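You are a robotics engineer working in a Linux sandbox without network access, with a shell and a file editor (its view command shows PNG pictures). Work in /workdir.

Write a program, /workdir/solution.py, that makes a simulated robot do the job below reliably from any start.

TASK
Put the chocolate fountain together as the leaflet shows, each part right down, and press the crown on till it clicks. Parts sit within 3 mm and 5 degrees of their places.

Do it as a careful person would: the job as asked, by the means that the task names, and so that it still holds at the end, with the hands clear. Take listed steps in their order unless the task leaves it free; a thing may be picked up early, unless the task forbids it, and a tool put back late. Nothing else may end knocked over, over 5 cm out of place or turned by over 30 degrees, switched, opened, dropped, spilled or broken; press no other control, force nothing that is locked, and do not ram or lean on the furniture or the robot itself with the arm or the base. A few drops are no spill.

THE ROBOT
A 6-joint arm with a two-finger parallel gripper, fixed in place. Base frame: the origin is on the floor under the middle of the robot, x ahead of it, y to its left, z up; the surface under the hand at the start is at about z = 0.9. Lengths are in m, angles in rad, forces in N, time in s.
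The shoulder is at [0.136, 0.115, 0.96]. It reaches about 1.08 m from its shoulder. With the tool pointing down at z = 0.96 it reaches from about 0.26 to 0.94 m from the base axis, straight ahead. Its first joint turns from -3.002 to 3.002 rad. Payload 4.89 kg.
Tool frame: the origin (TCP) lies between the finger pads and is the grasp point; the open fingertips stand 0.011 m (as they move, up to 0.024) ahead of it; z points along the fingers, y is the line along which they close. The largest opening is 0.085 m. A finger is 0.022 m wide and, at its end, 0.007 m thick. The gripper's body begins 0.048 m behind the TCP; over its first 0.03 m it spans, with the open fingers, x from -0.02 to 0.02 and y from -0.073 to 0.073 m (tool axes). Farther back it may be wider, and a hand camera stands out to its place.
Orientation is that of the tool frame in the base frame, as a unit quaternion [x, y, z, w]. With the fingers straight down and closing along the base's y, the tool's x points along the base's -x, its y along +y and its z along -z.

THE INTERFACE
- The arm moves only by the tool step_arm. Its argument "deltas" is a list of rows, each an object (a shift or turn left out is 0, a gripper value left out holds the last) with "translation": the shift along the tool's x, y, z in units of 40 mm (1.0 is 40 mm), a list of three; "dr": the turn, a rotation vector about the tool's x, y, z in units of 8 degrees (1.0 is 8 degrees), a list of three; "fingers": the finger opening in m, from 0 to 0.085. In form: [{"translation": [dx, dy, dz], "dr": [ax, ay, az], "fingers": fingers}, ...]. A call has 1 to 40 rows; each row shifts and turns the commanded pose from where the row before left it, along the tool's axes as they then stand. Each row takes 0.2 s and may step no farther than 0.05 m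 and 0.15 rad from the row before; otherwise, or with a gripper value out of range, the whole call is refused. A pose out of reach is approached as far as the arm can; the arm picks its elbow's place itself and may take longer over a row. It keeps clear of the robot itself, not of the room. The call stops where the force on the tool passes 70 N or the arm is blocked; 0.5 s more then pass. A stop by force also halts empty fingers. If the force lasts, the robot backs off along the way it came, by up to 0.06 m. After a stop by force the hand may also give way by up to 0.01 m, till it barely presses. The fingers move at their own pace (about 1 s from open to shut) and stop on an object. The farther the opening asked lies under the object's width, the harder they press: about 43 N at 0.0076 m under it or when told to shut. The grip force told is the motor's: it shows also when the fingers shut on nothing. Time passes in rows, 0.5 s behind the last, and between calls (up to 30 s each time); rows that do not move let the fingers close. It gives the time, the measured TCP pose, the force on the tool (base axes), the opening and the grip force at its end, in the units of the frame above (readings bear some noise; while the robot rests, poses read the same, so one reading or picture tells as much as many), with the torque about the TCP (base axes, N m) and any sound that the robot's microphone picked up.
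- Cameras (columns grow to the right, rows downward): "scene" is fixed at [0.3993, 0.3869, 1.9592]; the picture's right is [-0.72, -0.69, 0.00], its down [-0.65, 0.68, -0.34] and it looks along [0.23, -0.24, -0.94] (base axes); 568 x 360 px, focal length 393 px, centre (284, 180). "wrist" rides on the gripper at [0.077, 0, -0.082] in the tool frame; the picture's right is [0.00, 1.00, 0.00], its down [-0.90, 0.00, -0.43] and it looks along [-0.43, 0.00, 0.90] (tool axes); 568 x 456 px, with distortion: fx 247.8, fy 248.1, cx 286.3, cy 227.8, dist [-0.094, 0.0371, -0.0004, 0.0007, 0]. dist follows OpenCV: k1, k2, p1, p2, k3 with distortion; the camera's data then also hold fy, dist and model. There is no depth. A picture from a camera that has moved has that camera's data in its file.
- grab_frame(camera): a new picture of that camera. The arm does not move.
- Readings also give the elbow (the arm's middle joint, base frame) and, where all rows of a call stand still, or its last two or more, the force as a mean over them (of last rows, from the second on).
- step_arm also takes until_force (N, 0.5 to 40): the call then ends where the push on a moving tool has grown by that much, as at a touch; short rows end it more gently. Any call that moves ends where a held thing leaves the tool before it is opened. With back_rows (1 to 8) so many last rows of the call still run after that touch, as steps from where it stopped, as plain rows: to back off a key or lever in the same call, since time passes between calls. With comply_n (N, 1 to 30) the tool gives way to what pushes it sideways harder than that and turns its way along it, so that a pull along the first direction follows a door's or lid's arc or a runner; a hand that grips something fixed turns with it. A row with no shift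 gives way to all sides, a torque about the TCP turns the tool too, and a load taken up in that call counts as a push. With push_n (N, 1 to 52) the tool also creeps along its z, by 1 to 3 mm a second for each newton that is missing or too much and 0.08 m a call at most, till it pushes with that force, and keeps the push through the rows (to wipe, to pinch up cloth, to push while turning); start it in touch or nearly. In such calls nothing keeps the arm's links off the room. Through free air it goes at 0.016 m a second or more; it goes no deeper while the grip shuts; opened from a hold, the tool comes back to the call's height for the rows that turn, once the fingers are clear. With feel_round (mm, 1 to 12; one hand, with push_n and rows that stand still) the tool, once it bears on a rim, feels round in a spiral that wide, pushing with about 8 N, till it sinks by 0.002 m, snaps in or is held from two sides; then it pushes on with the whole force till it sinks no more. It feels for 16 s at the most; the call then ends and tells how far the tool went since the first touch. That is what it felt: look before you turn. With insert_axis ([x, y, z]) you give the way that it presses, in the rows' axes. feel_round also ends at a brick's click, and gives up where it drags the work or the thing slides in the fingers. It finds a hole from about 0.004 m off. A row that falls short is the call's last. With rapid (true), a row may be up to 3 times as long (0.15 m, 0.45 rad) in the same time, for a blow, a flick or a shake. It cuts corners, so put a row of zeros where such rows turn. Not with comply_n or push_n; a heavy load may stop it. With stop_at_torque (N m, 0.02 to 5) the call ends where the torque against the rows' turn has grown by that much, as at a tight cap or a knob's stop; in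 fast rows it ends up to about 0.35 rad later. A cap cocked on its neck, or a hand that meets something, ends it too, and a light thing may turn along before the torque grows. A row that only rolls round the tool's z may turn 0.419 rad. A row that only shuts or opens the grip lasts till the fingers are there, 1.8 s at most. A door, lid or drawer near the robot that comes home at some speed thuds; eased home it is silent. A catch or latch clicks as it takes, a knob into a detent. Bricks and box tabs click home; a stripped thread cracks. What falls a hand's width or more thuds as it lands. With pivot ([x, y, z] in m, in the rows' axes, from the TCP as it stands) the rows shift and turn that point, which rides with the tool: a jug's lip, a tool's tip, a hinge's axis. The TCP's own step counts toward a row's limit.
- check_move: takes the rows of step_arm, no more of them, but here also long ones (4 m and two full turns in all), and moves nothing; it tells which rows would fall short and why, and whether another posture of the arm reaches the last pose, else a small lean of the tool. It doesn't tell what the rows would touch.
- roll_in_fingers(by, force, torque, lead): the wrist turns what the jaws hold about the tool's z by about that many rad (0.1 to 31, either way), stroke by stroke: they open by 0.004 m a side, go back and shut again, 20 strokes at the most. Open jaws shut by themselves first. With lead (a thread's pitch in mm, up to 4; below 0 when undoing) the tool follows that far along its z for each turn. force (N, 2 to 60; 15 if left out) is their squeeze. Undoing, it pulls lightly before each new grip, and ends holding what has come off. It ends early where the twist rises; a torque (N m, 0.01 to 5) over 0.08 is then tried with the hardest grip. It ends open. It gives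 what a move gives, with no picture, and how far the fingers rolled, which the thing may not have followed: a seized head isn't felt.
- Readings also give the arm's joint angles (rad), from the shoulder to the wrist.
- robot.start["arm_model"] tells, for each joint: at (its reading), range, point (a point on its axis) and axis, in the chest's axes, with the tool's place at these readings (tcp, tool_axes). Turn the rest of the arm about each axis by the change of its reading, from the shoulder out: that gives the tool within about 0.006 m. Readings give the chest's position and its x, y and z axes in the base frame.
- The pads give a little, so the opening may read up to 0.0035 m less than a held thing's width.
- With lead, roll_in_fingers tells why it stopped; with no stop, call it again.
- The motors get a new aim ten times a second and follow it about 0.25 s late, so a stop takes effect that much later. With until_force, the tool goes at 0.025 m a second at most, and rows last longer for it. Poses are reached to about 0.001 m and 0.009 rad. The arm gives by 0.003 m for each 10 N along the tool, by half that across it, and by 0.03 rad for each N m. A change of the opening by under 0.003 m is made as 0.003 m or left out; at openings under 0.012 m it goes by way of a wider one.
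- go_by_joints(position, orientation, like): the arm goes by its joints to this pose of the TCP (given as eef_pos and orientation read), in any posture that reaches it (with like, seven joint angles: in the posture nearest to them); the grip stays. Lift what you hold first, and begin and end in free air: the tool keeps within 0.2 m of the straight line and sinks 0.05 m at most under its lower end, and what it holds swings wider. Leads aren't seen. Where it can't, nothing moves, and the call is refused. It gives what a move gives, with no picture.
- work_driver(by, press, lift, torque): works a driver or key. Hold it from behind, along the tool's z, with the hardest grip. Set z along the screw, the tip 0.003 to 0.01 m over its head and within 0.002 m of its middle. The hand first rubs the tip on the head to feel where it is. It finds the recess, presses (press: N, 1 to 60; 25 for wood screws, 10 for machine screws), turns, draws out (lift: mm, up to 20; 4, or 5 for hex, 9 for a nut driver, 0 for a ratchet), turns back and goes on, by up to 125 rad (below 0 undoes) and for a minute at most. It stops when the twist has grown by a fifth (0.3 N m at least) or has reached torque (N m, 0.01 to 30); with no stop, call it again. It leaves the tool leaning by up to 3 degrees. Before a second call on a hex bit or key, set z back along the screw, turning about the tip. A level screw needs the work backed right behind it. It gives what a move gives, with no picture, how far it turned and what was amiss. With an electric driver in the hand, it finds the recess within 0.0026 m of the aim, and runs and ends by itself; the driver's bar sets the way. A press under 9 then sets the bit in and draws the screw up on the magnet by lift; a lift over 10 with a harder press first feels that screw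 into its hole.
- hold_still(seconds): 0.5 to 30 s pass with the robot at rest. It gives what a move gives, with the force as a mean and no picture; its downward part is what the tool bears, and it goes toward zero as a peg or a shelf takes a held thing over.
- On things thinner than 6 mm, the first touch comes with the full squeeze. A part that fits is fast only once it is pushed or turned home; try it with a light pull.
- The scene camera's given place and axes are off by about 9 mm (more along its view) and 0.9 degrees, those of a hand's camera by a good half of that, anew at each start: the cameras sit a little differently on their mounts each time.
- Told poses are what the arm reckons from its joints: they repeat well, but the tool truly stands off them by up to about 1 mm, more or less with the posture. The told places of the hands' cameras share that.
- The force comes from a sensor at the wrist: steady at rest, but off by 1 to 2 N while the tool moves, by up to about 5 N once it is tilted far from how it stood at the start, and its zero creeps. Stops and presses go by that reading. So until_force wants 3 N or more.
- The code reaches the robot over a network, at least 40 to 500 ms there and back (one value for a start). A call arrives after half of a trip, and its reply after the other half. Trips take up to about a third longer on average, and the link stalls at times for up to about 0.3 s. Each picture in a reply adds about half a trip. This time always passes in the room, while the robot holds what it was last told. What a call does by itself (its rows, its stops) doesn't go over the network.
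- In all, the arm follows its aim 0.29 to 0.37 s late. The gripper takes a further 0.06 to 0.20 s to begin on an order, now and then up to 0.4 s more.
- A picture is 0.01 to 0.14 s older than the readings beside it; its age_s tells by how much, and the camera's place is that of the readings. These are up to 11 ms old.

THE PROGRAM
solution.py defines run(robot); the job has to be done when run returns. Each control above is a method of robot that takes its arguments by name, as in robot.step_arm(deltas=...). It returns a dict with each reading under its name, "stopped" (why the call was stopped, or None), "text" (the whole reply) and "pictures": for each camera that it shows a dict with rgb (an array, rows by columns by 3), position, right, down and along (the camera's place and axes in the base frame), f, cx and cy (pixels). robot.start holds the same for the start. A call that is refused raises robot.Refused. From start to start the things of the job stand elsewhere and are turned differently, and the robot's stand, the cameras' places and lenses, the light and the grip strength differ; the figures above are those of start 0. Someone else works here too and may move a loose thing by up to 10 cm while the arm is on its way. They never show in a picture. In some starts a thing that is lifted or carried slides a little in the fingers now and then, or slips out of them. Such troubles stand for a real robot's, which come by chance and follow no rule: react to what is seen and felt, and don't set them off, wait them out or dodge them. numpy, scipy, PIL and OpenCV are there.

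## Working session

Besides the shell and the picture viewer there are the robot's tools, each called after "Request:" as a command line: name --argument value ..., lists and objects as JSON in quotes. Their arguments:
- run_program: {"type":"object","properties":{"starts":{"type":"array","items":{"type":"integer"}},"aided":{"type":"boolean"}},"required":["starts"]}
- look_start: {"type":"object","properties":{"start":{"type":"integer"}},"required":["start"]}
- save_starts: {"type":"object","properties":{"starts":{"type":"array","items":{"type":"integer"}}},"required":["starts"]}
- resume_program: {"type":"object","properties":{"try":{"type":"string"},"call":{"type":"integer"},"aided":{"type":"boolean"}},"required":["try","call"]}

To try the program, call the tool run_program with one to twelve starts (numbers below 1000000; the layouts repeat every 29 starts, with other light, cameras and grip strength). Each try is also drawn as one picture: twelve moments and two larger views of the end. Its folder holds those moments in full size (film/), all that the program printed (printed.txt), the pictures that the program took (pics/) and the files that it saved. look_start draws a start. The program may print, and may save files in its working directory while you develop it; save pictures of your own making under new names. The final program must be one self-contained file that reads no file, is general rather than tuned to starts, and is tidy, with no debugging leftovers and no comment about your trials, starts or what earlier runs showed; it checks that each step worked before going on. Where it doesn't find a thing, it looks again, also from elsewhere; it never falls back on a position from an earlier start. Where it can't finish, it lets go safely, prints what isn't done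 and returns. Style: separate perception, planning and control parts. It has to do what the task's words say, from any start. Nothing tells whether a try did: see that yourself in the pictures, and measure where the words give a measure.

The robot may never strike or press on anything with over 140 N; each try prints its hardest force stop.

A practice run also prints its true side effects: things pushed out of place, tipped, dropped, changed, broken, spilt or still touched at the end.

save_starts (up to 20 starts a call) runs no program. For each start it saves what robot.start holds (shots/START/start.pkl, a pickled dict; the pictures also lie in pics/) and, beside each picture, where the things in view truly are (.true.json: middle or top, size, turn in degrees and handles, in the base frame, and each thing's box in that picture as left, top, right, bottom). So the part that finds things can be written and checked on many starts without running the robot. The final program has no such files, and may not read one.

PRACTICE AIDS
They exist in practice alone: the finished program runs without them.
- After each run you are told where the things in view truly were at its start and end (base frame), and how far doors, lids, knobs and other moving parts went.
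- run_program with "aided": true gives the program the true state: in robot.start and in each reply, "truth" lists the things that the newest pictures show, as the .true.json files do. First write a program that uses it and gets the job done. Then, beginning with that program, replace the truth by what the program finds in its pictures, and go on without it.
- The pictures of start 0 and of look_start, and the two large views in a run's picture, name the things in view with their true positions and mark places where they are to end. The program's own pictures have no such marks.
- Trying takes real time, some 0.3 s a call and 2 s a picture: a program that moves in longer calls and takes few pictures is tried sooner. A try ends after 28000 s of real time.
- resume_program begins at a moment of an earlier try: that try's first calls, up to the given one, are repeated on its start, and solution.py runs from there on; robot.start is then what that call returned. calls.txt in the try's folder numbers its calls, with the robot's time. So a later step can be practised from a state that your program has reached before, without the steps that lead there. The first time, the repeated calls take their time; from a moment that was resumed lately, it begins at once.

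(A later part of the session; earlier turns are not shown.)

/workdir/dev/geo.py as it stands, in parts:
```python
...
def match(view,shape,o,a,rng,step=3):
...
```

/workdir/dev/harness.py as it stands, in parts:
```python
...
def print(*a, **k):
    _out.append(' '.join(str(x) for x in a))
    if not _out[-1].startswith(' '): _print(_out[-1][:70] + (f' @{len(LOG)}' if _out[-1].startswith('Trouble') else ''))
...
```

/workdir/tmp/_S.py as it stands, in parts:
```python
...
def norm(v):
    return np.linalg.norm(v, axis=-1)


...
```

View /workdir/runs/042_start282/film.png

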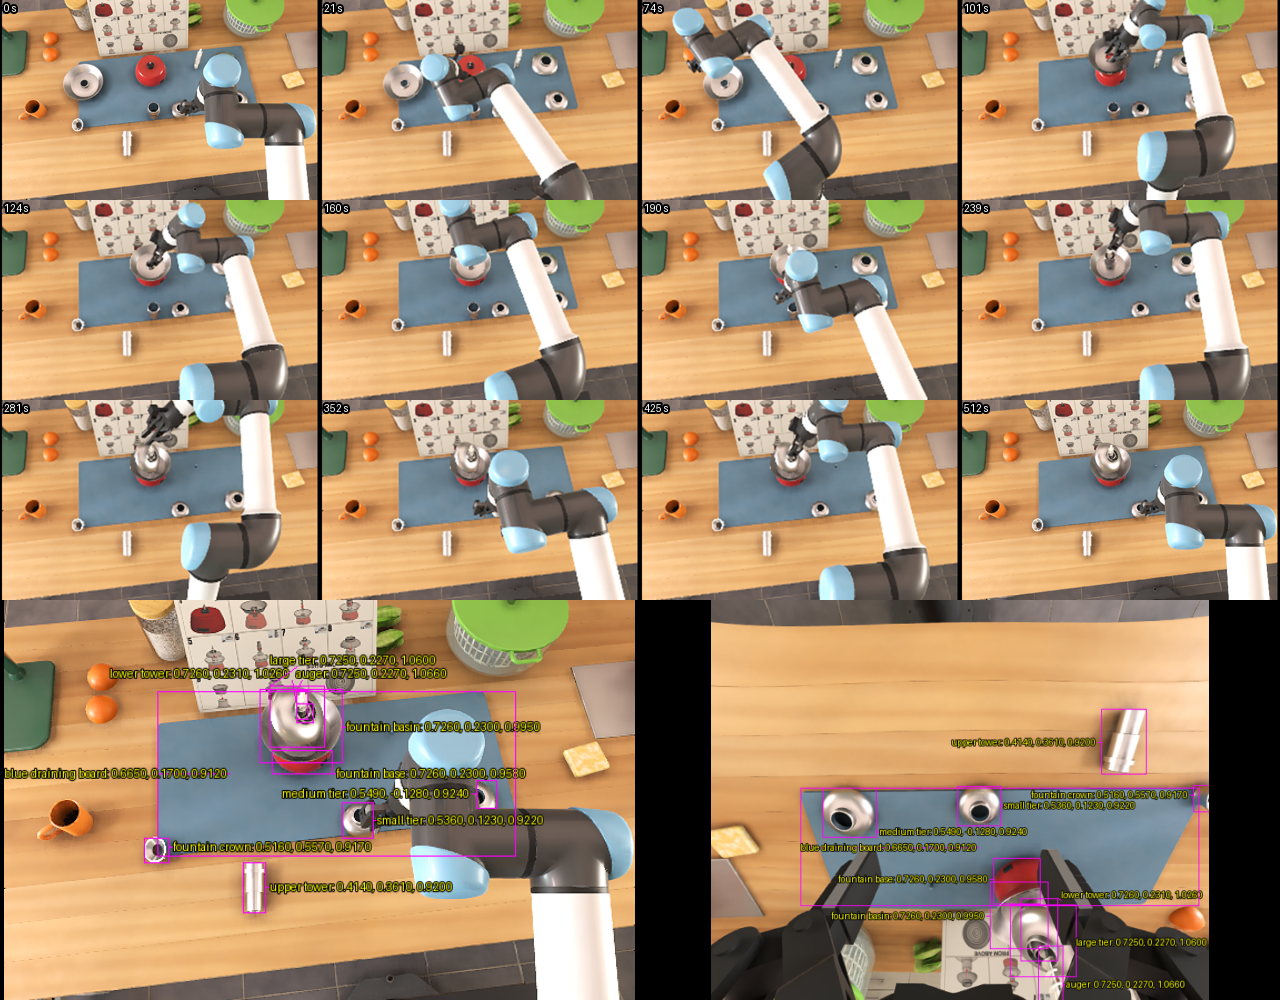

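```bash
cd /workdir; cat src/30_planning.py | sed -n 215,560p
```

```text
        axis = unit(held.axis * [1, 0, 1])
        return replace(held, foot=held.at(self.pinch) * [1, 0, 1] - self.pinch * axis, axis=axis)

    def landings(self, held):
        """The ways to put a held body down, to stand or else to lie: (tool axes, height to let go at)."""
        upright = np.arctan2(-held.axis[0], -held.axis[2])
        steady = 0.7 * np.arctan2(self.shape.corners[1, 0], self.shape.height / 2)

        def misfit(lean):
            tilt = np.arccos(np.cos(lean - upright))
            return tilt if tilt < steady else steady + abs(tilt - 90 * DEG)
        return [(tool_axes(0, lean), 0) for lean in sorted([upright, *np.arange(-70, 41, 5) * DEG], key=misfit)]

    def retreat(self, axes):
        """How the open fingers draw back, before they rise, from bodies put down with these axes."""
        return 0 * axes


class RimGrip(Grip):
    """Where the fingers take an upturned tier by its wall, with one of them inside."""
    open_width = 26 * MM

    def holds(self, body):
        """A hand that leans far can turn the tier over; any other can only bring it to a better place."""
        for (lean, misfit), side in product(((60, 0), (55, 0.5), (50, 2), (15, 20), (-15, 20), (-45, 20)), (-1, 1)):
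            corner = np.array([np.sin(lean * DEG) * 7 * MM, side * (self.shape.radius - 6 * MM), self.low])
            yield misfit, self._held(lean * DEG, corner, turn([-side * 19 * DEG, 0, 0]))

    def squared(self, held):
        return held

    def landings(self, held):
        """Far enough past its edge to tip onto its foot, or else upturned as it is."""
        x, y, z = held.axis
        roll, upright = turn([0, 0, -np.arctan(y / x)]), -np.copysign(np.arccos(-z), x)
        return [(tool_axes(0, upright - np.copysign(tilt * DEG, upright)) @ roll, fall * MM)
                for tilt, fall in product((40, 46, 52, 58, 63), (0, 10))] + [(shortest_turn(held.axis, -UP), 0)]

    def retreat(self, axes):
        return -(self.shape.radius + 35 * MM) * unit(axes * [1, 1, 0]) * (axes[..., 2:] > 0)


GRIPS = [Grip(shape, width * MM, low * MM, lean * DEG, inverted) for shape, width, low, lean, inverted in (
    (BASE, 32, 72, 0, False), (BASIN, 39, 5.5, -40, False),
    (AUGER, 19.4, 98, 15, False), (AUGER, 19.4, 55, -65, True), (AUGER, 19.4, 100, -65, True),
    (LOWER_TOWER, 46, 63, -50, False), (LOWER_TOWER, 46, 55, -65, True),
    (UPPER_TOWER, 32, 65, -40, False), (UPPER_TOWER, 39, 86, -65, True),
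    (LARGE_TIER, 53, 25, -50, False), (MEDIUM_TIER, 45, 22, -50, False), (SMALL_TIER, 39, 19, -45, False),
    (CROWN, 52, 6, -35, False), (CROWN, 38.6, 12.5, -65, True))]
GRIPS += [RimGrip(tier, 5 * MM, tier.height - 12 * MM, 60 * DEG, True)
          for tier in (LARGE_TIER, MEDIUM_TIER, SMALL_TIER)]
AZIMUTHS = np.arange(24) * 15 * DEG
PRESS_OPENING = 40 * MM     # puts the fingertips on the crown's rim


def seat_of(room, step):
    """Where a part belongs."""
    return Body(step.shape, room.bodies[step.onto].at(step.seat), room.bodies[BASE].axis)


def grips_for(body):
    """The grip for the end that a body stands on; one that lies can be taken from either end."""
    return [grip for grip in GRIPS if grip.shape is body.shape and (body.lies or grip.inverted == (body.axis[2] < 0))]


def tool_poses(held, goal, azimuths=AZIMUTHS):
    """Tool poses that bring a held body to a goal, all round the goal's axis."""
    R = turn(azimuths[:, None] * goal.axis) @ shortest_turn(held.axis, goal.axis)
    return goal.foot - R @ held.foot, R


def nearest_tool_pose(tool, held, goal):
    """The tool pose that brings a held body to a goal with the least turn."""
    R = shortest_turn(tool.R @ held.axis, goal.axis) @ tool.R
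    return Pose(goal.foot - R @ held.foot, R)


def joint_travel(postures, joints):
    return np.nan_to_num(np.abs(postures - joints).sum(-1))


def stroke_cost(room, p, R, shifts, opening, touched):
    """How poor straight strokes from tool poses are; infinite where they cannot be made.

    The pads may come close to the shapes in `touched`, and to what those rest on.
    """
    p = p[:, None] + np.asarray(shifts)
    R = np.broadcast_to(R[:, None], p.shape + (3,))
    joints = room.kinematics.solve(p, R)
    slack = room.kinematics.slack(joints).min(1)
    cost = np.full(len(p), np.inf)
    ok = (slack > 0.06) & (np.ptp(np.nan_to_num(joints[..., 5]), axis=1) < 1.5)
    if ok.any():
        p, R, (pads, rest) = p[ok], R[ok], hand_balls(opening)
        pad_gap = room.gap(carried(pads, p, R), pads[:, 3], without=touched).min(1)
        body_gap = room.gap(carried(rest, p, R), rest[:, 3]).min(1)
        arm_gap = room.arm_gap(joints[ok]).min(1)
        cost[ok] = np.where(
            (pad_gap > 1.5 * MM) & (body_gap > 3 * MM) & (arm_gap > 12 * MM),
            sum(4 * np.maximum(1 - have / want, 0) ** 2 for have, want in (
                (pad_gap, 10 * MM), (body_gap, 18 * MM), (arm_gap, 50 * MM), (slack[ok], 0.4))),
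            np.inf)
    return cost, joints[:, 0]


def hover_over(grip, body):
    """The shift from a grip to where the open hand is clear of the part."""
    if body.lies:
        return (body.shape.radius + 45 * MM) * UP
    return (body.shape.height - grip.low + 25 * MM) * body.axis * np.sign(body.axis[2])


def passing_height(room, body, stack):
    """How far a body has to rise for its foot to come level with the top of the stack."""
    return max((room.bodies[shape].top - body.foot) @ room.bodies[BASE].axis for shape in stack)


def sighting_height(room, step, goal, stack):
    """How far over its seat a part is brought in: well clear, with the stack in view through it."""
    return max(passing_height(room, goal, stack) + 30 * MM, step.sleeve + 42 * MM)


def plan_placing(room, grip, held, goal, rise, joints):
    """The best tool pose for setting a held part on a goal from `rise` above: (cost, pose)."""
    p, R = tool_poses(held, goal)
    shifts = np.linspace(0, rise + 5 * MM, 2 + int(rise / 0.025))[:, None] * goal.axis
    cost, ends = stroke_cost(room.without(grip.shape), p, R, shifts, grip.open_width, ())
    cost = cost + 0.1 * joint_travel(ends, joints)
    best = np.argmin(cost)
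    return cost[best], Pose(p[best], R[best])


def plan_grip(room, shape, joints, shunned=(), goal=None, rise=0.0):
    """The best way to grip a part, if need be one that can set it on a goal from `rise` above.

    Gives (grip, held body, tool pose), or None.
    """
    body = room.bodies[shape]
    holds = [(misfit + 8 * grip.inverted, grip, held) for grip in grips_for(body)
             if not (goal and grip.inverted) for misfit, held in grip.holds(body)]
    least, best = np.inf, None
    for misfit, grip, held in sorted(holds, key=lambda hold: hold[0]):
        if misfit > least:
            break
        p, R = tool_poses(held, body)
        shifts = np.linspace(0, 1, 4)[:, None] * hover_over(grip, body)
        cost, starts = stroke_cost(room, p, R, shifts, grip.open_width, (shape,))
        cost = cost + misfit + 0.05 * joint_travel(starts, joints)
        for pose in shunned:
            cost[(R * pose.R).sum((1, 2)) > 1 + 2 * np.cos(25 * DEG)] += 5
        for i in np.argsort(cost)[:3]:
            if cost[i] < least and goal:
                cost[i] += plan_placing(room, grip, held, goal, rise, starts[i])[0]
            if cost[i] < least:
                least, best = cost[i], (grip, held, Pose(p[i], R[i]))
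    return best


def find_hemmed_in(room, stack, joints):
    """The first part that there would be no room to grip when its turn comes, or None."""
    room = room.without()
    for step in LEAFLET[len(stack) - 1:]:
        if step.shape in room.bodies and not plan_grip(room, step.shape, joints):
            return step.shape
        room.bodies[step.shape] = seat_of(room, step)
    return None


def plan_clearing(room, stack, joints):
    """What to put aside so that no part is hemmed in: that part, a neighbour, or the top of the stack."""
    shape = find_hemmed_in(room, stack, joints)
    if shape is None or plan_grip(room, shape, joints):
        return shape
    for other in room.bodies:
        if other not in (shape, *stack) and plan_grip(room.without(other), shape, joints):
            return other
    return stack[-1] if plan_grip(room.without(*stack[1:]), shape, joints) else None


def _clearance(room, shape, spots):
    """How far from other things a part would stand at some spots (x, y)."""
    gaps = [norm(spots - body.at(height)[:2]) - body.shape.radius
            for body in room.obstacles([shape]) for height in np.linspace(0, body.shape.height, 4)]
    return np.min(gaps, axis=0, initial=1.0) - shape.radius


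def plan_footing(room):
    """The nearest place where the base would stand with all its feet on the mat, or None."""
    shifts = np.array([far * heading(azimuth)[:2] for far, azimuth in product(np.arange(20, 141, 4) * MM, AZIMUTHS)])
    spots = room.bodies[BASE].middle[:2] + shifts
    clearance = np.minimum(_clearance(room, BASE, spots), _clearance(room, BASE, spots - shifts / 2))
    inset = room.mat.inset(spots) * (clearance > 6 * MM)
    best = np.argmax(np.minimum(inset, 62 * MM) - 0.1 * norm(shifts))
    return Body(BASE, np.append(spots[best], MAT_Z), UP) if inset[best] > 20 * MM else None


def _can_be_righted(room, body, joints):
    """Whether a part that is put down like this stands, or leaves room for the grip that stands it up."""
    if not body.lies:
        return True
    plan = plan_grip(replace(room, bodies={**room.bodies, body.shape: body}), body.shape, joints)
    return plan is not None and not plan[0].inverted


def plan_parking(room, grip, held, tool, joints):
    """The tool pose that sets a held part on a free place of the mat, as upright as can be."""
    shape = grip.shape
    spots = np.array([room.mat.point(x, y)[:2]
                      for x, y in product(np.arange(-0.1, 0.09, 0.03), np.arange(-0.33, 0.34, 0.03))])
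    clearance = _clearance(room, shape, spots)
    merit = (np.minimum(clearance, 0.1) - 0.1 * norm(spots - tool.p[:2])
             + np.minimum(norm(spots - room.bodies[BASE].foot[:2]), 0.2)
             - 0.5 * np.maximum(norm(spots - room.kinematics.shoulder[:2]), 0.65))
    spots = [spots[i] for i in np.argsort(-merit)[:24] if clearance[i] > 5 * MM]
    for axes, fall in grip.landings(held):
        R = turn(AZIMUTHS[:, None] * UP) @ axes
        height = MAT_Z + fall + shape.depth_under_middle(angle_between(R[0] @ held.axis, UP))
        shifts = (np.outer([0, 0.03, 0.06, 0, 0, 0.06], UP)
                  + np.c_[[0, 0, 0, 0.5, 1, 1]] * grip.retreat(R @ held.axis)[:, None])
        poses = []
        for spot in spots:
            p = np.append(spot, height) - R @ held.middle
            cost, ends = stroke_cost(room.without(shape), p, R, shifts, grip.open_width, ())
            for i in np.argsort(cost + 0.1 * joint_travel(ends, joints))[:np.isfinite(cost).sum():3]:
                poses.append(Pose(p[i], R[i]))
                if isinstance(grip, RimGrip) or _can_be_righted(room, held.in_room(poses[-1]), joints):
                    return poses[-1]
        if poses:
            return poses[0]
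    raise DeadEnd(f"there is no room to put the {shape.name} down")


def plan_press(room, crown, joints):
    """A tool pose, as upright as the reach allows, with both fingertips on the crown's rim."""
    for lean in np.arange(0, 46, 5) * DEG:
        R = tool_axes(0, lean)
        edge = np.array([11 * MM if lean else 0, 0, fingertip(PRESS_OPENING)])
        p, R = tool_poses(Body(CROWN, np.zeros(3), UP).in_hand(Pose(CROWN.height * UP - R @ edge, R)), crown)
        cost, ends = stroke_cost(room, p, R, [np.zeros(3), 0.03 * crown.axis], PRESS_OPENING, (CROWN,))
        if cost.min() < 1:
            best = np.argmin(cost + 0.1 * joint_travel(ends, joints))
            return Pose(p[best], R[best])
    raise DeadEnd("the crown is out of reach")


def moving_balls(opening, held):
    balls = list(hand_balls(opening))
    return np.concatenate(balls + ([] if held is None else [body_balls(held)]))


def hand_gap(room, tool, opening):
    """The gap between the empty hand and the room."""
    balls = moving_balls(opening, None)
    return room.gap(carried(balls, tool.p, tool.R), balls[:, 3])


def plan_lift(room, tool, opening, held, height):
    """A shift that raises a held part out from among its neighbours."""
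    balls = moving_balls(opening, held)
    slants = () if held.shape is AUGER else (0.2, 0.5)      # the auger stands on a peg
    ways = [UP] + [UP + slant * heading(a) for slant in slants for a in AZIMUTHS[::2]]
    p = tool.p + np.array(ways)[:, None] * np.linspace(0.2, 1, 6)[:, None] * height
    R = np.broadcast_to(tool.R, p.shape + (3,))
    gap = room.gap(carried(balls, p, R), balls[:, 3], without=(held.shape,), fixed=False).min(1)
    merit = np.minimum(gap, 15 * MM) - 5 * MM * norm(np.array(ways)[:, :2])
    merit -= room.kinematics.slack(room.kinematics.solve(p, R)).min(1) < 0.02
    return ways[np.argmax(merit)] * height


def plan_route(room, start, goal, opening, held=None):
    """Joint angles to pass through, in straight lines, from one tool pose to another."""
    kinematics, balls = room.kinematics, moving_balls(opening, held)
    without = () if held is None else (held.shape,)
    rooms = [room, replace(room, unsure=False)] if room.unsure else [room]

    def gaps(joints):
        """To whatever may be there, and to what is known to be there; also the tool's places."""
        p, R, _ = kinematics.place(joints)
        points = carried(balls, p, R)
        return np.stack([np.minimum(one.gap(points, balls[:, 3], without), one.arm_gap(joints) - 5 * MM)
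                         for one in rooms], -1), p

    def detours(pose):
        sideways = [-back * unit(pose.p * [1, 1, 0]) for back in (0, 0.08, 0.2, 0.35, -0.12)]
        if BASE in room.bodies:
            sideways.append(0.06 * unit((pose.p - room.bodies[BASE].foot) * [1, 1, 0]))
        shifts = [rise * UP + side for side in sideways for rise in (0, 0.05, 0.11, 0.18, 0.27)]
        joints = kinematics.solve(pose.p + np.array(shifts), np.tile(pose.R, (len(shifts), 1, 1)))
        return joints[(kinematics.slack(joints) > 0.02) | (np.arange(len(shifts)) == 0)]

    leaving, arriving = detours(start), detours(goal)
    ends = np.array([leaving[0], arriving[0]])
    if np.isnan(ends).any():
        raise NoWay("a pose is out of reach")
    end_gaps, end_places = gaps(ends)
    if end_gaps[1, 0] < 0:
        raise NoWay("there is no room for the hand")
    shortfalls = {}

    def shortfall(a, b):
        """By how much a leg comes closer to things than it should; its ends may lie close."""
        key = a.tobytes() + b.tobytes()
        if key not in shortfalls:
            gap, p = gaps(np.linspace(a, b, 2 + int(travel(a, b) / 0.015)))
            near_ends = end_gaps - 2 * MM + 0.15 * norm(p[:, None] - end_places)[..., None]
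            shortfalls[key] = max(0.0, np.max(np.minimum(near_ends.min(1), 30 * MM) - gap))
        return shortfalls[key]

    def travel(a, b):
        return np.abs(b - a) @ [0.8, 0.7, 0.4, 0.25, 0.25, 0.1]

    def strays(end):
        """The best to be reached of many postures scattered round an end."""
        joints = end + RANDOM.normal(size=(300, 6)) * RANDOM.uniform(0.2, 1, (300, 1)) * [0.3, 0.4, 0.6, 0.6, 0.6, 0.6]
        joints = joints[kinematics.slack(joints) > 0.1]
        return sorted(joints[gaps(joints)[0][:, 0] > 35 * MM], key=lambda via: shortfall(end, via))[:15]

    def clearest(leaving, arriving):
        routes = [(ends[0], a, b, ends[1]) for a, b in product(leaving, arriving)]
        best = (np.inf, None)
        for route in sorted(routes, key=lambda route: sum(map(travel, route, route[1:]))):
            worst = max(shortfall(*route[:2]), shortfall(*route[2:]))
            if worst < best[0]:
                best = min(best, (max(worst, shortfall(*route[1:3])), route), key=lambda item: item[0])
            if best[0] == 0:
                break
        return best

    lack, route = clearest(leaving, arriving)
    if lack > 12 * MM:
        lack, route = clearest([*leaving, *strays(ends[0])], [*arriving, *strays(ends[1])])
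        print('  strays', round(lack * 1e3, 1))  # dbg
    if lack > 12 * MM:
        raise NoWay("there is no clear way for the arm")
    return route


def plan_sight(room, target, distance, azimuth, lean, opening):
    """A clear tool pose that looks at a point from about the way asked, or None."""
    options = np.array(list(product((1, 1.2, 1.45), np.arange(-4, 5) * 15 * DEG, np.arange(-3, 4) * 10 * DEG)))
    R = np.array([tool_axes(azimuth + a, lean + b) for _, a, b in options])
    p = target - R @ CAMERA - options[:, :1] * distance * (R @ CLEAR_SIGHT)
    cost, _ = stroke_cost(room, p, R, [np.zeros(3)], opening, ())
    cost = 3 * cost + np.abs(options - [1, 0, 0]) @ [2.5, 1, 2]
    best = np.argmin(cost)
    return Pose(p[best], R[best]) if np.isfinite(cost[best]) else None
```

```bash
cd /workdir; grep -n "unsure" src/*.py; sed -n 95,165p src/30_planning.py
```

```text
src/30_planning.py:105:    unsure: bool = True     # a part may stand anywhere
src/30_planning.py:134:        if self.unsure:
src/30_planning.py:488:    rooms = [room, replace(room, unsure=False)] if room.unsure else [room]
src/50_task.py:83:        room.unsure = True
src/50_task.py:96:            room.unsure = len(room.bodies) < len(SHAPES)
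src/50_task.py:97:            if room.unsure:
src/50_task.py:107:        room.unsure = len(room.bodies) < len(SHAPES)
src/50_task.py:356:        arm.held, self.room.unsure = None, True
src/50_task.py:528:                arm.held, self.room.unsure = None, True
                       for r, h in rings for t in np.linspace(0, 2 * np.pi, 5 + int(r / (5 * MM)), False)])
    return np.c_[body.foot + points @ axes.T, np.full(len(points), radius)]


@dataclass
class Room:
    """What the hand has to keep clear of."""
    kinematics: Kinematics
    mat: Mat = None
    bodies: dict = field(default_factory=dict)
    unsure: bool = True     # a part may stand anywhere
    peg: Body = None

    def obstacles(self, without):
        return [body for body in [*self.bodies.values(), self.peg] if body and body.shape not in without]

    def without(self, *shapes):
        return replace(self, bodies={shape: body for shape, body in self.bodies.items() if shape not in shapes})

    def over_base(self, body):
        base = self.bodies[BASE]
        return norm(across(body.middle - base.foot, base.axis)) < 30 * MM

    def move_mat(self, mat):
        if self.peg:
            self.peg = replace(self.peg, foot=mat.point(*self.mat.local(self.peg.foot)))
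        self.mat = mat

    def _fixed_distance(self, points):
        """To the counter, and to the space behind and beside the mat where other things stand."""
        z = points[..., 2]
        if self.mat is None:
            return z - (COUNTER_Z + 0.2)
        x, y = np.moveaxis(self.mat.local(points), -1, 0)
        (deep, wide), side = self.mat.half, np.abs(y)
        blocks = [(np.maximum(np.abs(x) - deep, side - wide), MAT_Z),
                  (deep + 0.012 + 0.2 * (z - COUNTER_Z) - x, COUNTER_Z + 0.3),
                  (np.maximum(wide + 0.1 - side, -deep - 0.1 - x), COUNTER_Z + 0.12),
                  (np.maximum(wide + 0.25 - side, -deep - 0.1 - x), COUNTER_Z + 0.45)]
        if self.unsure:
            blocks.append((-deep - 0.25 - x, MAT_Z + AUGER.height))
        distance = z - COUNTER_Z
        for beside, top in blocks:
            outside = np.hypot(np.maximum(beside, 0), np.maximum(z - top, 0))
            distance = np.minimum(distance, outside + np.minimum(np.maximum(beside, z - top), 0))
        return distance

    def gap(self, points, radii, without=(), fixed=True):
        """The smallest gap between balls (..., n, 3) and the room."""
        distance = self._fixed_distance(points) if fixed else np.full(points.shape[:-1], 1.0)
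        for body in self.obstacles(without):
            distance = np.minimum(distance, body.distance(points))
        return (distance - radii).min(-1)

    def arm_gap(self, joints):
        """The gap between the arm's links and the room, or the hand."""
        p, R, (elbow, first, second, centre) = self.kinematics.place(joints)
        forearm = np.stack([elbow + (first - elbow) * k for k in np.linspace(0, 1, 9)], -2)
        wrist = np.stack([(first + second) / 2, second, second + 0.25 * (second - centre),
                          (second + centre) / 2, centre, centre - 0.02 * R[..., 2]], -2)
        gap = np.minimum(self.gap(forearm, np.linspace(0.06, 0.048, 9)), self.gap(wrist, 0.048))
        hand = carried(np.array([[0.08, 0, -0.1], [0, 0.06, -0.06], [0, -0.06, -0.06], [0, 0, 0]]), p, R)
        return np.minimum(gap, norm(hand[..., None, :] - forearm[..., None, :, :]).min((-1, -2)) - 0.09)


def carried(points, p, R):
    """Points of the tool frame in the base frame, for each of many tool poses."""
    return p[..., None, :] + points[:, :3] @ np.swapaxes(R, -1, -2)


@dataclass(frozen=True)
```

```bash
cd /workdir/runs/042_start271; awk '/ upper tower$/{f=1} f' dbg.txt | cut -c1-150 | head -62
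```

```text
 upper tower
     seen small tier 0.72
     seen upper tower 0.79
     seen crown 0.79
  flipped 0.79 0.2
  refit upper tower 0.79 [-0.03  0.09 -0.09] 0.0 
  grip lean -40 z [ 0.45 -0.45 -0.77] True
  flipped 0.86 0.27
  refit upper tower 0.86 [-0.1  -0.26  0.01] 0.0 
  at grip [-0.04  0.03 -0.23] [-0.3  0.7 -1.1]
  closed 31.6 [-0.47  0.8  -0.94]
  held [-0.63  0.36  0.17] 0.1 0.77 0.82  open 31.6  #20 @195
  place cost 0.1 z [ 0.32 -0.56 -0.77]
  held [-6.59  0.4   4.26] 2.0 0.59 0.72  open 31.6  #21 @197
  stack 0.81 [-0.33  0.37] 
  place cost 0.06 z [ 0.3  -0.54 -0.79]
  held [0.4  0.1  0.15] 0.4 0.62 0.67  open 31.6  #22 @200
  stack 0.71 [ 0.23 -0.16] 
  lower 113 lag [-0.08 -0.42] err [-0.04 -0.17  0.73] [-1.2  0.6 -2. ]
  lower 20 lag [-0.04 -0.25] err [-0.98 -0.44  0.42] [-0.7  0.4 -2.1]
  held [ 5.28 -0.15 -4.08] 2.2 0.64 0.74  open 31.6  #23 @203
  stack 0.86 [-0.37 -0.41] 
  lower 18 lag [0.94 0.19] err [ 0.69 -0.44  0.02] [-1.2  0.5 -1.9]
  lower 16 lag [0.25 0.63] err [-0.2  -0.24  0.92] [-0.8  0.6 -2. ]
  lower -8 lag [0.45 0.86] err [-0.09  0.55  0.92] [-1.7  1.  -1. ]
  held [-3.59  0.08  9.36] 2.3 0.61 0.72  open 31.6  #24 @207
  height -7.1 tilt 0.3
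  held [-2.53  0.05  8.09] 2.4 0.6 0.75  open 31.6  #25 @209
  height -7.2 tilt 0.3
again: upper tower
  place cost 0.06 z [ 0.31 -0.54 -0.78]
  held [-0.18 -0.31  0.3 ] 0.2 0.72 0.73  open 31.6  #26 @212
  stack 0.74 [1.01 0.71] 
  lower 113 lag [0.45 0.88] err [0.49 0.58 0.9 ] [-1.2  0.3 -2.4]
  lower 20 lag [-0.03  0.29] err [ 0.14 -0.07  1.08] [-0.9  0.6 -1.8]
  held [ 5.29  0.7  -4.56] 2.5 0.63 0.76  open 31.6  #27 @215
  stack 0.84 [-0.96 -0.52] 
  lower 18 lag [-0.17  0.36] err [-0.2  -0.26  0.68] [-0.8  0.6 -1.4]
  lower 16 lag [0.03 0.62] err [-0.4  -0.46  0.78] [-1.2  0.4 -1.9]
  lower -8 lag [0.43 1.07] err [0.11 0.53 1.48] [-1.3  0.4 -1.4]
  held [-1.95  0.07  7.11] 2.4 0.61 0.75  open 31.6  #28 @219
  height -6.5 tilt 0.1
  held [-2.55 -0.04  8.21] 2.5 0.61 0.75  open 31.6  #29 @221
  height -7.3 tilt 0.1
again: upper tower
  place cost 0.06 z [ 0.31 -0.54 -0.78]
  held [-0.17  0.06  0.67] 0.1 0.74 0.75  open 31.6  #30 @225
  stack 0.73 [0.7  0.44] 
  lower 113 lag [ 0.17 -0.51] err [ 0.59 -0.84  0.1 ] [-1.1  0.7 -2. ]
  lower 20 lag [-0.42  0.33] err [-0.26  0.    0.35] [-1.3  0.8 -1.5]
  held [ 3.51  0.63 -2.6 ] 1.7 0.64 0.73  open 31.6  #31 @228
  stack 0.85 [-0.91 -0.66] 
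  lower 18 lag [-0.16  0.32] err [-0.49 -0.04  0.15] [-1.5  0.3 -1.8]
  lower 16 lag [0.33 0.36] err [ 0.41 -0.44  0.05] [-0.8  0.7 -2.4]
  lower -8 lag [-0.07  0.79] err [0.32 0.05 0.25] [-0.4  0.4 -1.7]
  held [-5.75  0.24  8.64] 0.0 0.55 0.66  open 31.6  #32 @232
  height -7.7 tilt 0.0
  held [-6.29  0.31  9.51] 0.1 0.56 0.66  open 31.6  #33 @234
  height -7.7 tilt 0.0
again: upper tower
  place cost 0.06 z [ 0.31 -0.54 -0.78]
  held [-0.06  0.07 -0.13] 0.2 0.7 0.73  open 31.6  #34 @237
```

```bash
cd /workdir/runs/042_start271; python3 - <<'EOF'
import cv2,numpy as np
ims=[cv2.imread(f'dbg_{n:02d}.jpg')[330:830,320:820] for n in (20,21,22,23,24,26)]
cv2.imwrite('/workdir/tmp/m.png',np.vstack([np.hstack(ims[:3]),np.hstack(ims[3:])]))
EOF
awk '/ upper tower$/{f=1} f' dbg.txt | cut -c1-150 | sed -n '108,150p'
```

```text
again: upper tower
Trouble: the upper tower does not go down.
  held [-0.76 -0.21  0.97] 0.2 0.65 0.67  open 31.6  #47 @278
  park [ 0.77 -0.04  1.  ] tilt 0 z [ 0.44 -0.44 -0.78]
 [call 279 stopped: stopped in row 16: the held thing left the tool; the commanded pose is]
[call 279 heard: thud]
Trouble: stopped in row 16: the held thing left the tool; the commanded pose is now the measured one.
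  stack 0.78 [ 0.1 -0.2] 
  seating 0.18 [-16.84 -22.96 101.77] 28.9  #48 @286
     seen medium tier 0.8
     seen small tier 0.71
     seen crown 0.78
 search ['upper tower']
     detect upper tower True 0.25
     detect upper tower False 0.5
  flipped 0.51 0.3
  refit upper tower 0.51 [-0.26  0.75  0.97] 95.0 
 upper tower
     seen upper tower 0.55
  flipped 0.55 0.3
  refit upper tower 0.55 [-0.37  0.11 -0.  ] 95.0 
  grip lean 115 z [ 0.34 -0.09 -0.94] False
  flipped 0.61 0.27
  refit upper tower 0.61 [ 0.03 -0.2   0.01] 95.1 
  at grip [-0.23  0.18  0.5 ] [-0.3 -0.1 -0.4]
  closed 38.4 [-0.2  -0.17 -0.29]
  held [2.18 0.05 3.54] 6.2 0.5 0.65  open 38.4  #49 @314
  park [ 0.76 -0.04  0.94] tilt 90 z [ 0.37 -0.21 -0.91]
  held [0.67 0.5  3.8 ] 5.4 0.49 0.64  open 38.4  #50 @316
     seen upper tower 0.46
  flipped 0.56 0.16
  refit upper tower 0.56 [ 1.97  2.34 -1.85] 95.0 
  grip lean 75 z [-0.25  0.26 -0.93] True
  flipped 0.58 0.28
  refit upper tower 0.58 [ 0.12 -0.17 -0.01] 95.0 
  at grip [ 0.66 -0.22  0.9 ] [-0.3 -1.2  0.3]
  closed 31.2 [-0.1  -1.09  0.36]
  held [ 0.08 -0.09  0.38] 0.6 0.56 0.57  open 31.2  #51 @333
  place cost 0.54 z [ 0.93  0.25 -0.26]
  held [ 0.06  0.31 -1.07] 0.5 0.5 0.57  open 30.8  #52 @335
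  stack 0.22 [-0.08 -7.96] 
  lower 114 lag [ 0.61 -0.24] err [0.98 0.08 0.4 ] [ 0.   0.1 -2.9]
  lower 20 lag [-0.36 -0.32] err [-0.58 -0.38  0.21] [ 0.8  0.5 -3.4]
```

View /workdir/tmp/m.png

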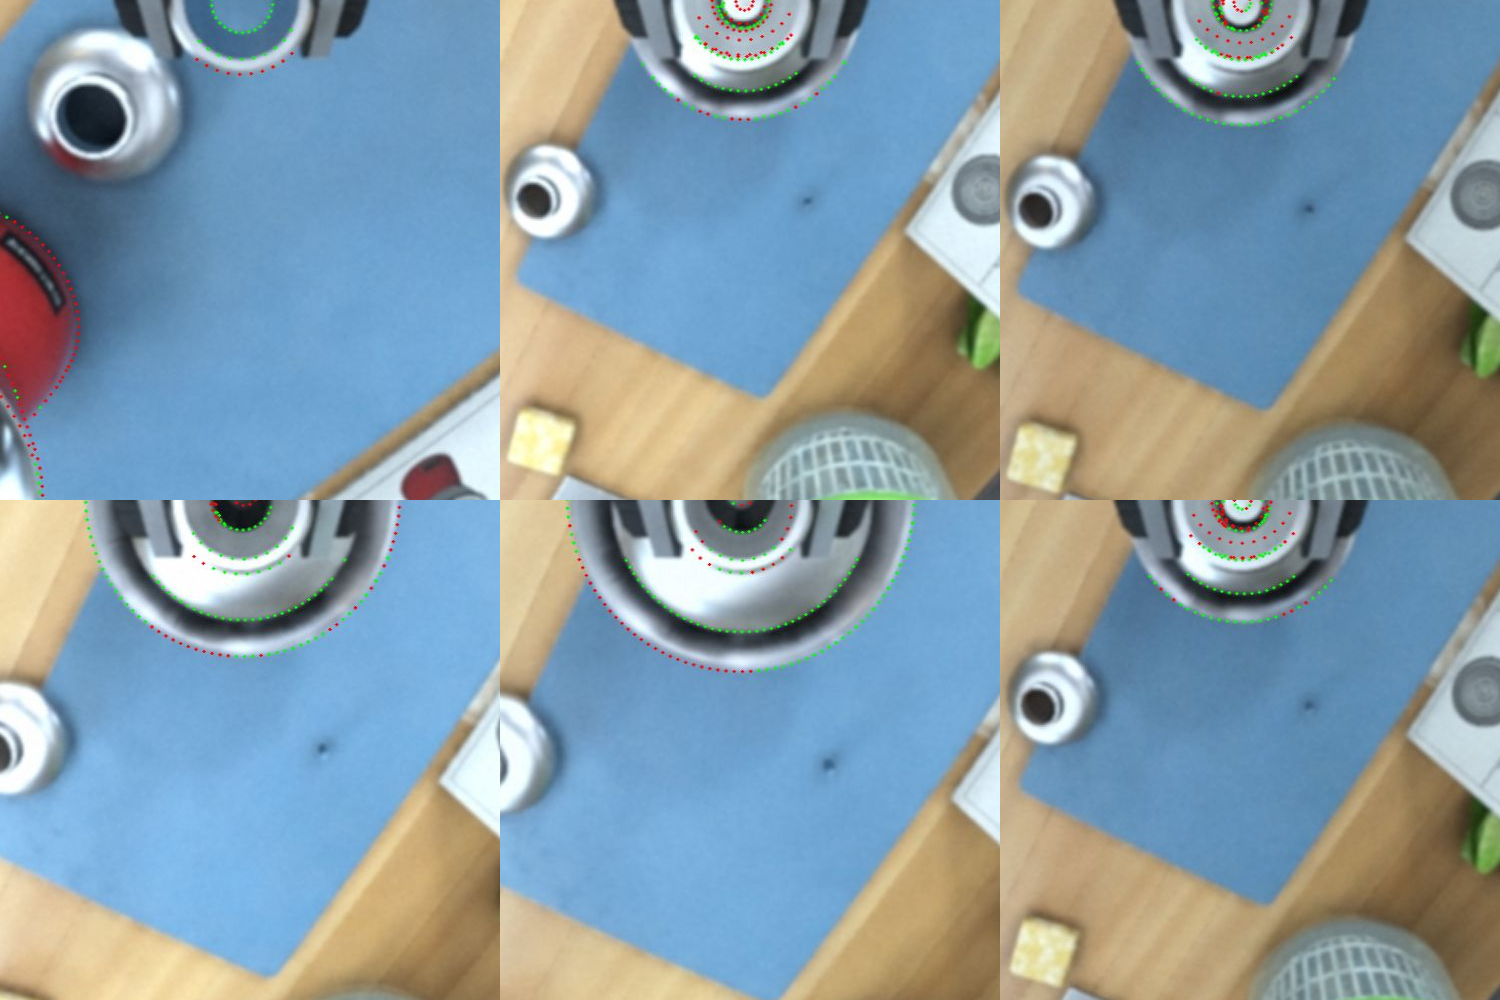

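```bash
cd /workdir/runs/042_start271; python3 - <<'EOF'
import cv2,numpy as np
ims=[cv2.resize(cv2.imread(f'dbg_{n:02d}.jpg')[180:440,430:700],None,fx=1.7,fy=1.7,interpolation=cv2.INTER_CUBIC) for n in (20,21,22,23,24,26)]
cv2.imwrite('/workdir/tmp/m.png',np.vstack([np.hstack(ims[:3]),np.hstack(ims[3:])]))
EOF
cd /workdir; for d in runs/042_*; do echo $d $(awk '/^ upper tower$/{f=1} /^ medium tier$/{f=0} f' $d/dbg.txt | grep -E "^  held|^  height" | head -6 | sed 's/open.*//; s/  held//' | tr -s ' ' | tr '\n' '|'); done | cut -c1-260
```

```text
runs/042_start267 [-0.44 -0.05 0.08] 0.2 0.83 0.83 | [-0.88 0.1 0.83] 0.1 0.69 0.74 | [0.17 0.09 0.01] 0.2 0.84 0.83 | height -1.1 tilt 0.3|
runs/042_start268 [-0.19 0.71 0.16] 0.5 0.75 0.82 | [-0.08 0.23 0.29] 0.1 0.72 0.73 | [-0.28 0.41 0.18] 0.2 0.72 0.74 | height -0.4 tilt 0.2|
runs/042_start269 [-0.87 0.38 1.12] 0.1 0.78 0.81 | [-0.9 0.29 0.88] 0.3 0.82 0.83 | [-0.62 -0.11 0.81] 0.1 0.83 0.83 | height -0.7 tilt 0.0|
runs/042_start270 [ 0.01 -0.25 0.48] 0.6 0.73 0.77 | [-1.13 -0.26 1.04] 0.6 0.73 0.75 | [ 0.2 -0.37 -0.37] 0.8 0.6 0.63 | height -0.4 tilt 0.2|
runs/042_start271 [-0.63 0.36 0.17] 0.1 0.77 0.82 | [-6.59 0.4 4.26] 2.0 0.59 0.72 | [0.4 0.1 0.15] 0.4 0.62 0.67 | [ 5.28 -0.15 -4.08] 2.2 0.64 0.74 | [-3.59 0.08 9.36] 2.3 0.61 0.72 | height -7.1 tilt 0.3|
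runs/042_start272 [-1.19 -0.18 0.94] 0.1 0.84 0.84 | [-1.05 -0.14 1.02] 0.5 0.58 0.7 | [-0.84 -0.28 0.27] 0.7 0.77 0.77 | height -0.6 tilt 0.3|
runs/042_start273 [ 0.44 0.1 -0.48] 0.3 0.8 0.81 | [ 0.16 -0.15 -0.17] 0.3 0.75 0.77 | [-0.17 0.02 0.1 ] 0.0 0.81 0.82 | height -0.1 tilt 0.5|
runs/042_start274 [-0.04 0.17 0.23] 0.6 0.79 0.83 | [-0.38 0.35 0.25] 0.4 0.66 0.77 | [-0.41 0.32 -0.18] 0.8 0.78 0.86 | height 0.0 tilt 0.1|
runs/042_start275 [ 0.21 0.41 -0.21] 0.5 0.78 0.81 | [ 0.6 -0.07 -0.33] 0.3 0.71 0.7 | [-0.22 0.73 0.2 ] 0.3 0.74 0.77 | height -0.7 tilt 0.4|
runs/042_start282
runs/042_start284 [-0.48 0.38 0.36] 0.4 0.64 0.65 | [ 0.21 -0.02 1.45] 0.1 0.44 0.58 | [-0.23 0.18 0.71] 0.4 0.69 0.7 | height -0.9 tilt 0.2|
runs/042_start286 [0.37 0.5 0.94] 0.3 0.55 0.8 | [-0.96 -0.52 0.55] 0.4 0.64 0.71 | [-0.41 0.05 1.14] 0.3 0.59 0.73 | height -0.1 tilt 0.0|
```

View /workdir/tmp/m.png

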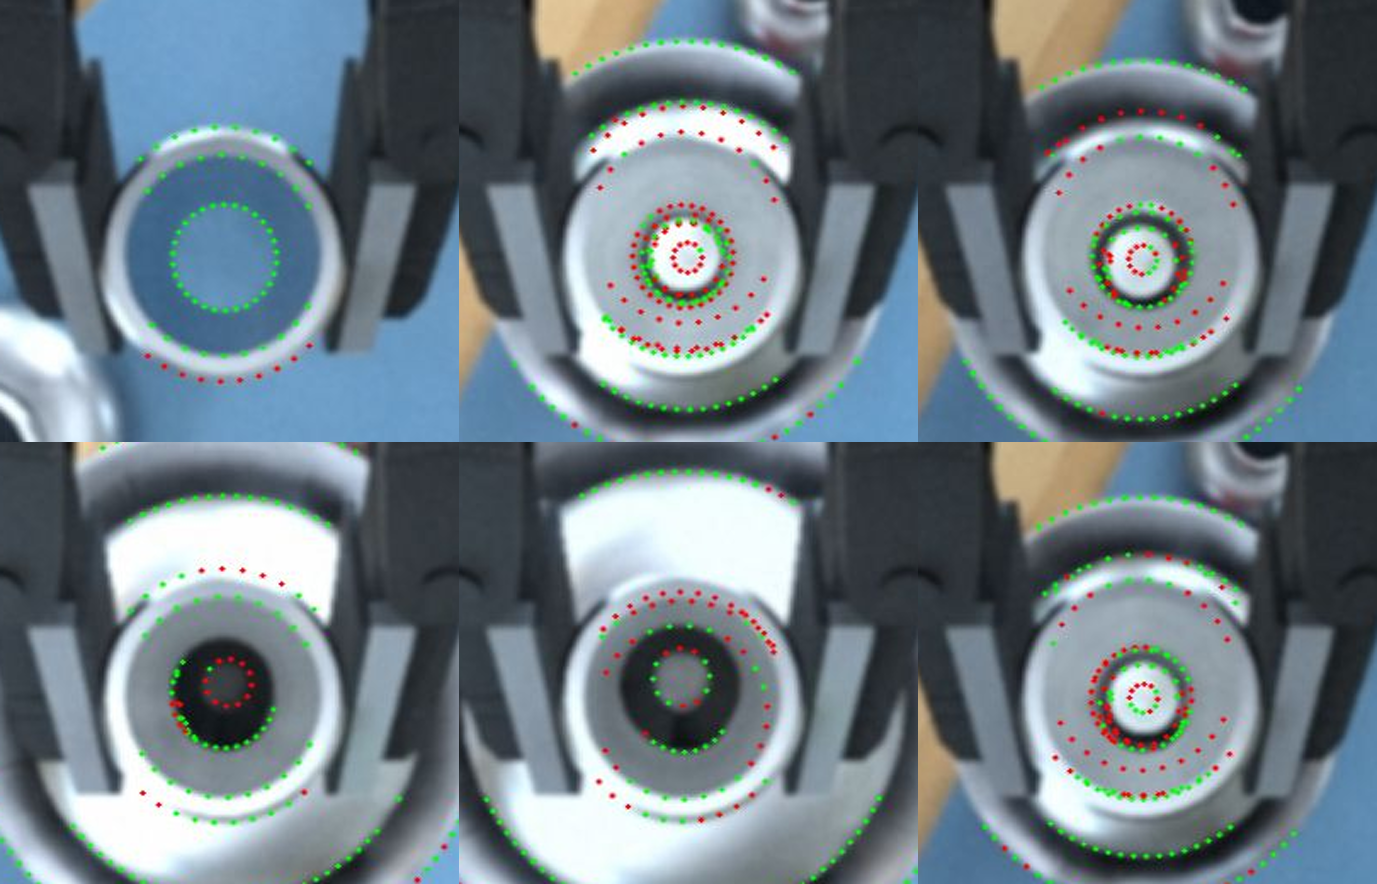

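```bash
cd /workdir; python3 - <<'EOF'
import glob,re,numpy as np
n=0;sl=[]
for f in sorted(glob.glob('runs/*/dbg.txt')):
    if int(f[5:8])<20 or '042_start271' in f: continue
    part='';L=open(f).read().splitlines()
    for i,l in enumerate(L):
        if re.match(r' (basin|auger|\w+ tower|\w+ tier|crown)$',l): part=l.strip()
        m=re.match(r'  held \[(.*?)\] (\S+) (\S+) (\S+) (SLID)?',l)
        if not m: continue
        n+=1
        v=np.array(m[1].split(),float); a,p,b=map(float,m.groups()[1:4])
        if m[5]: sl.append((part,np.linalg.norm(v),a,p,b))
        elif np.linalg.norm(v)>3 or a>3:
            nxt=[x.strip()[:22] for x in L[i:i+14] if x.startswith(('  height','again','  park'))][:1]
            print(f[5:-8],part,v,a,p,b,l[l.find('TRUTH'):][:40] if 'TRUTH' in l else '',nxt)
print(n,len(sl))
for s in sl:
    if s[4]>.4: print(s[0][:7],round(s[1],1),*s[2:],end=' | ')
EOF
```

```text
022_start13 large tier [-2.27  0.06  2.41] 1.1 0.67 0.8 TRUTH [-0.38 -0.69  4.39] 0.1/1 #21 @214 ['height 1.3 tilt 0.1']
023_start4 lower tower [5.95 0.18 9.43] 15.3 0.58 0.77 TRUTH [ 0.71 -0.13  0.37] 0.4/0 #14 @159 ['height 0.9 tilt 0.3']
023_start4 small tier [-3.21 -0.05  2.24] 1.1 0.66 0.86 TRUTH [-0.12  0.52 -0.36] 1.5/2 #36 @341 ['height 0.4 tilt 0.4']
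023_start7 upper tower [ 2.08 -0.01  6.36] 8.6 0.61 0.75 TRUTH [ 0.64  0.27 -0.31] 95.6/95 #29 @3 ['park [0.71 0.03 0.94] ']
023_start7 upper tower [1.68 0.01 6.71] 8.8 0.56 0.77 TRUTH [ 0.4   0.64 -0.09] 89.9/90 #30 @3 []
024_start14 auger [-13.44  -0.03  -3.95] 12.3 0.29 0.39 TRUTH [ 6.93  0.79 -2.89] 0.1/4 #7 @94 ['height 2.2 tilt 0.1']
024_start14 auger [-1.395e+01 -1.000e-02  3.500e+00] 13.4 0.27 0.39 TRUTH [ 6.63  0.29 -3.29] 0.1/4 #8 @97 ['height 2.2 tilt 0.1']
025_start59 small tier [ 5.54  0.13 -2.26] 1.7 0.56 0.82 TRUTH [-0.67 -2.39 -6.34] 1.4/0 #24 @185 []
025_start59 small tier [ 5.47  0.11 -2.71] 2.5 0.64 0.86 TRUTH [ 0.23  0.02 -1.14] 2.5/2 #25 @188 ['height 0.8 tilt 0.1']
025_start61 lower tower [0.52 0.01 2.6 ] 4.0 0.59 0.79 TRUTH [-0.65 -0.23 -2.14] 0.2/0 #10 @86 ['height -1.5 tilt 0.2']
025_start64 upper tower [ 9.72 -0.08 -2.81] 16.2 0.47 0.66 TRUTH [3.36 5.63 8.28] 16.5/0 #19 @165 []
025_start68 upper tower [ 4.16  0.37 -4.15] 1.1 0.48 0.62 TRUTH [ 1.07 -0.25  0.86] 0.1/1 #18 @137 ['height 1.8 tilt 0.2']
029_start66 upper tower [-5.39  0.09 -9.22] 19.2 0.53 0.67 TRUTH [-6.97  6.88  3.94] 19.4/0 #17 @14 []
029_start66 upper tower [-1.8   0.09  2.64] 0.2 0.51 0.68 TRUTH [-0.9   0.13 -4.43] 0.3/0 #19 @147 ['height -1.5 tilt 0.0']
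029_start66 upper tower [ 1.86 -0.31 -2.59] 0.3 0.57 0.8 TRUTH [-0.46 -0.64 -4.48] 0.2/1 #20 @150 ['height -1.5 tilt 0.0']
030_start208 upper tower [  0.6   -0.3  -12.04] 18.0 0.59 0.66 TRUTH [ 1.85 -7.9   9.12] 18.2/0 #17 @14 ['park [0.73 0.23 1.  ] ']
030_start208 upper tower [11.45 -0.17 -3.09] 17.2 0.58 0.7 TRUTH [-3.45  5.02  5.25] 16.9/0 #19 @15 ['park [0.73 0.23 1.  ] ']
037_start237 small tier [-0.42 -0.7   1.49] 4.5 0.6 0.73 TRUTH [ 0.82 -1.06 -0.17] 5.1/0 #21 @200 ['height -0.1 tilt 0.3']
042_start267 crown [-2.57 -0.05  2.26] 1.5 0.47 0.63  ['height 2.4 tilt 0.1']
042_start272 medium tier [ 3.02 -0.38 -0.54] 4.8 0.56 0.76  ['height 1.5 tilt 0.7']
042_start282 lower tower [-1.31 -0.18  2.73] 1.5 0.56 0.68  ['height 0.5 tilt 0.2']
1029 34
upper t 14.4 0.5 0.35 0.67 | crown 1.5 1.0 0.39 0.85 | basin 1.4 0.3 0.44 0.88 | auger 0.8 0.3 0.29 0.5 | crown 5.7 1.0 0.4 0.72 | crown 1.4 2.1 0.5 0.81 | large t 3.3 0.2 0.55 0.87 | large t 2.4 0.6 0.33 0.83 | upper t 1.0 0.7 0.38 0.67 | upper t 0.8 0.7 0.28 0.51 | basin 3.1 0.3 0.35 0.87 | auger 4.6 2.7 0.19 0.5 | auger 1.0 0.4 0.44 0.69 | lower t 2.7 4.9 0.21 0.78 | upper t 11.3 16.2 0.21 0.72 | crown 1.3 1.1 0.45 0.75 | crown 5.3 5.8 0.34 0.78 | upper t 10.8 19.2 0.02 0.58 | upper t 2.9 0.1 0.48 0.77 | upper t 16.2 17.3 -0.02 0.72 | upper t 9.6 16.5 0.13 0.74 | crown 1.0 0.2 0.48 0.8 | medium  2.6 3.7 0.47 0.78 | medium  3.6 6.5 0.42 0.81 | basin 1.3 0.2 0.45 0.85 | crown 2.9 0.6 0.31 0.72 | crown 1.0 2.1 0.39 0.82 | auger 0.5 0.8 0.22 0.41 | crown 1.7 0.3 0.28 0.71 | basin 6.1 0.6 0.26 0.82 | large t 2.7 0.4 0.27 0.67 | large t 4.7 0.7 0.44 0.72 | 
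```

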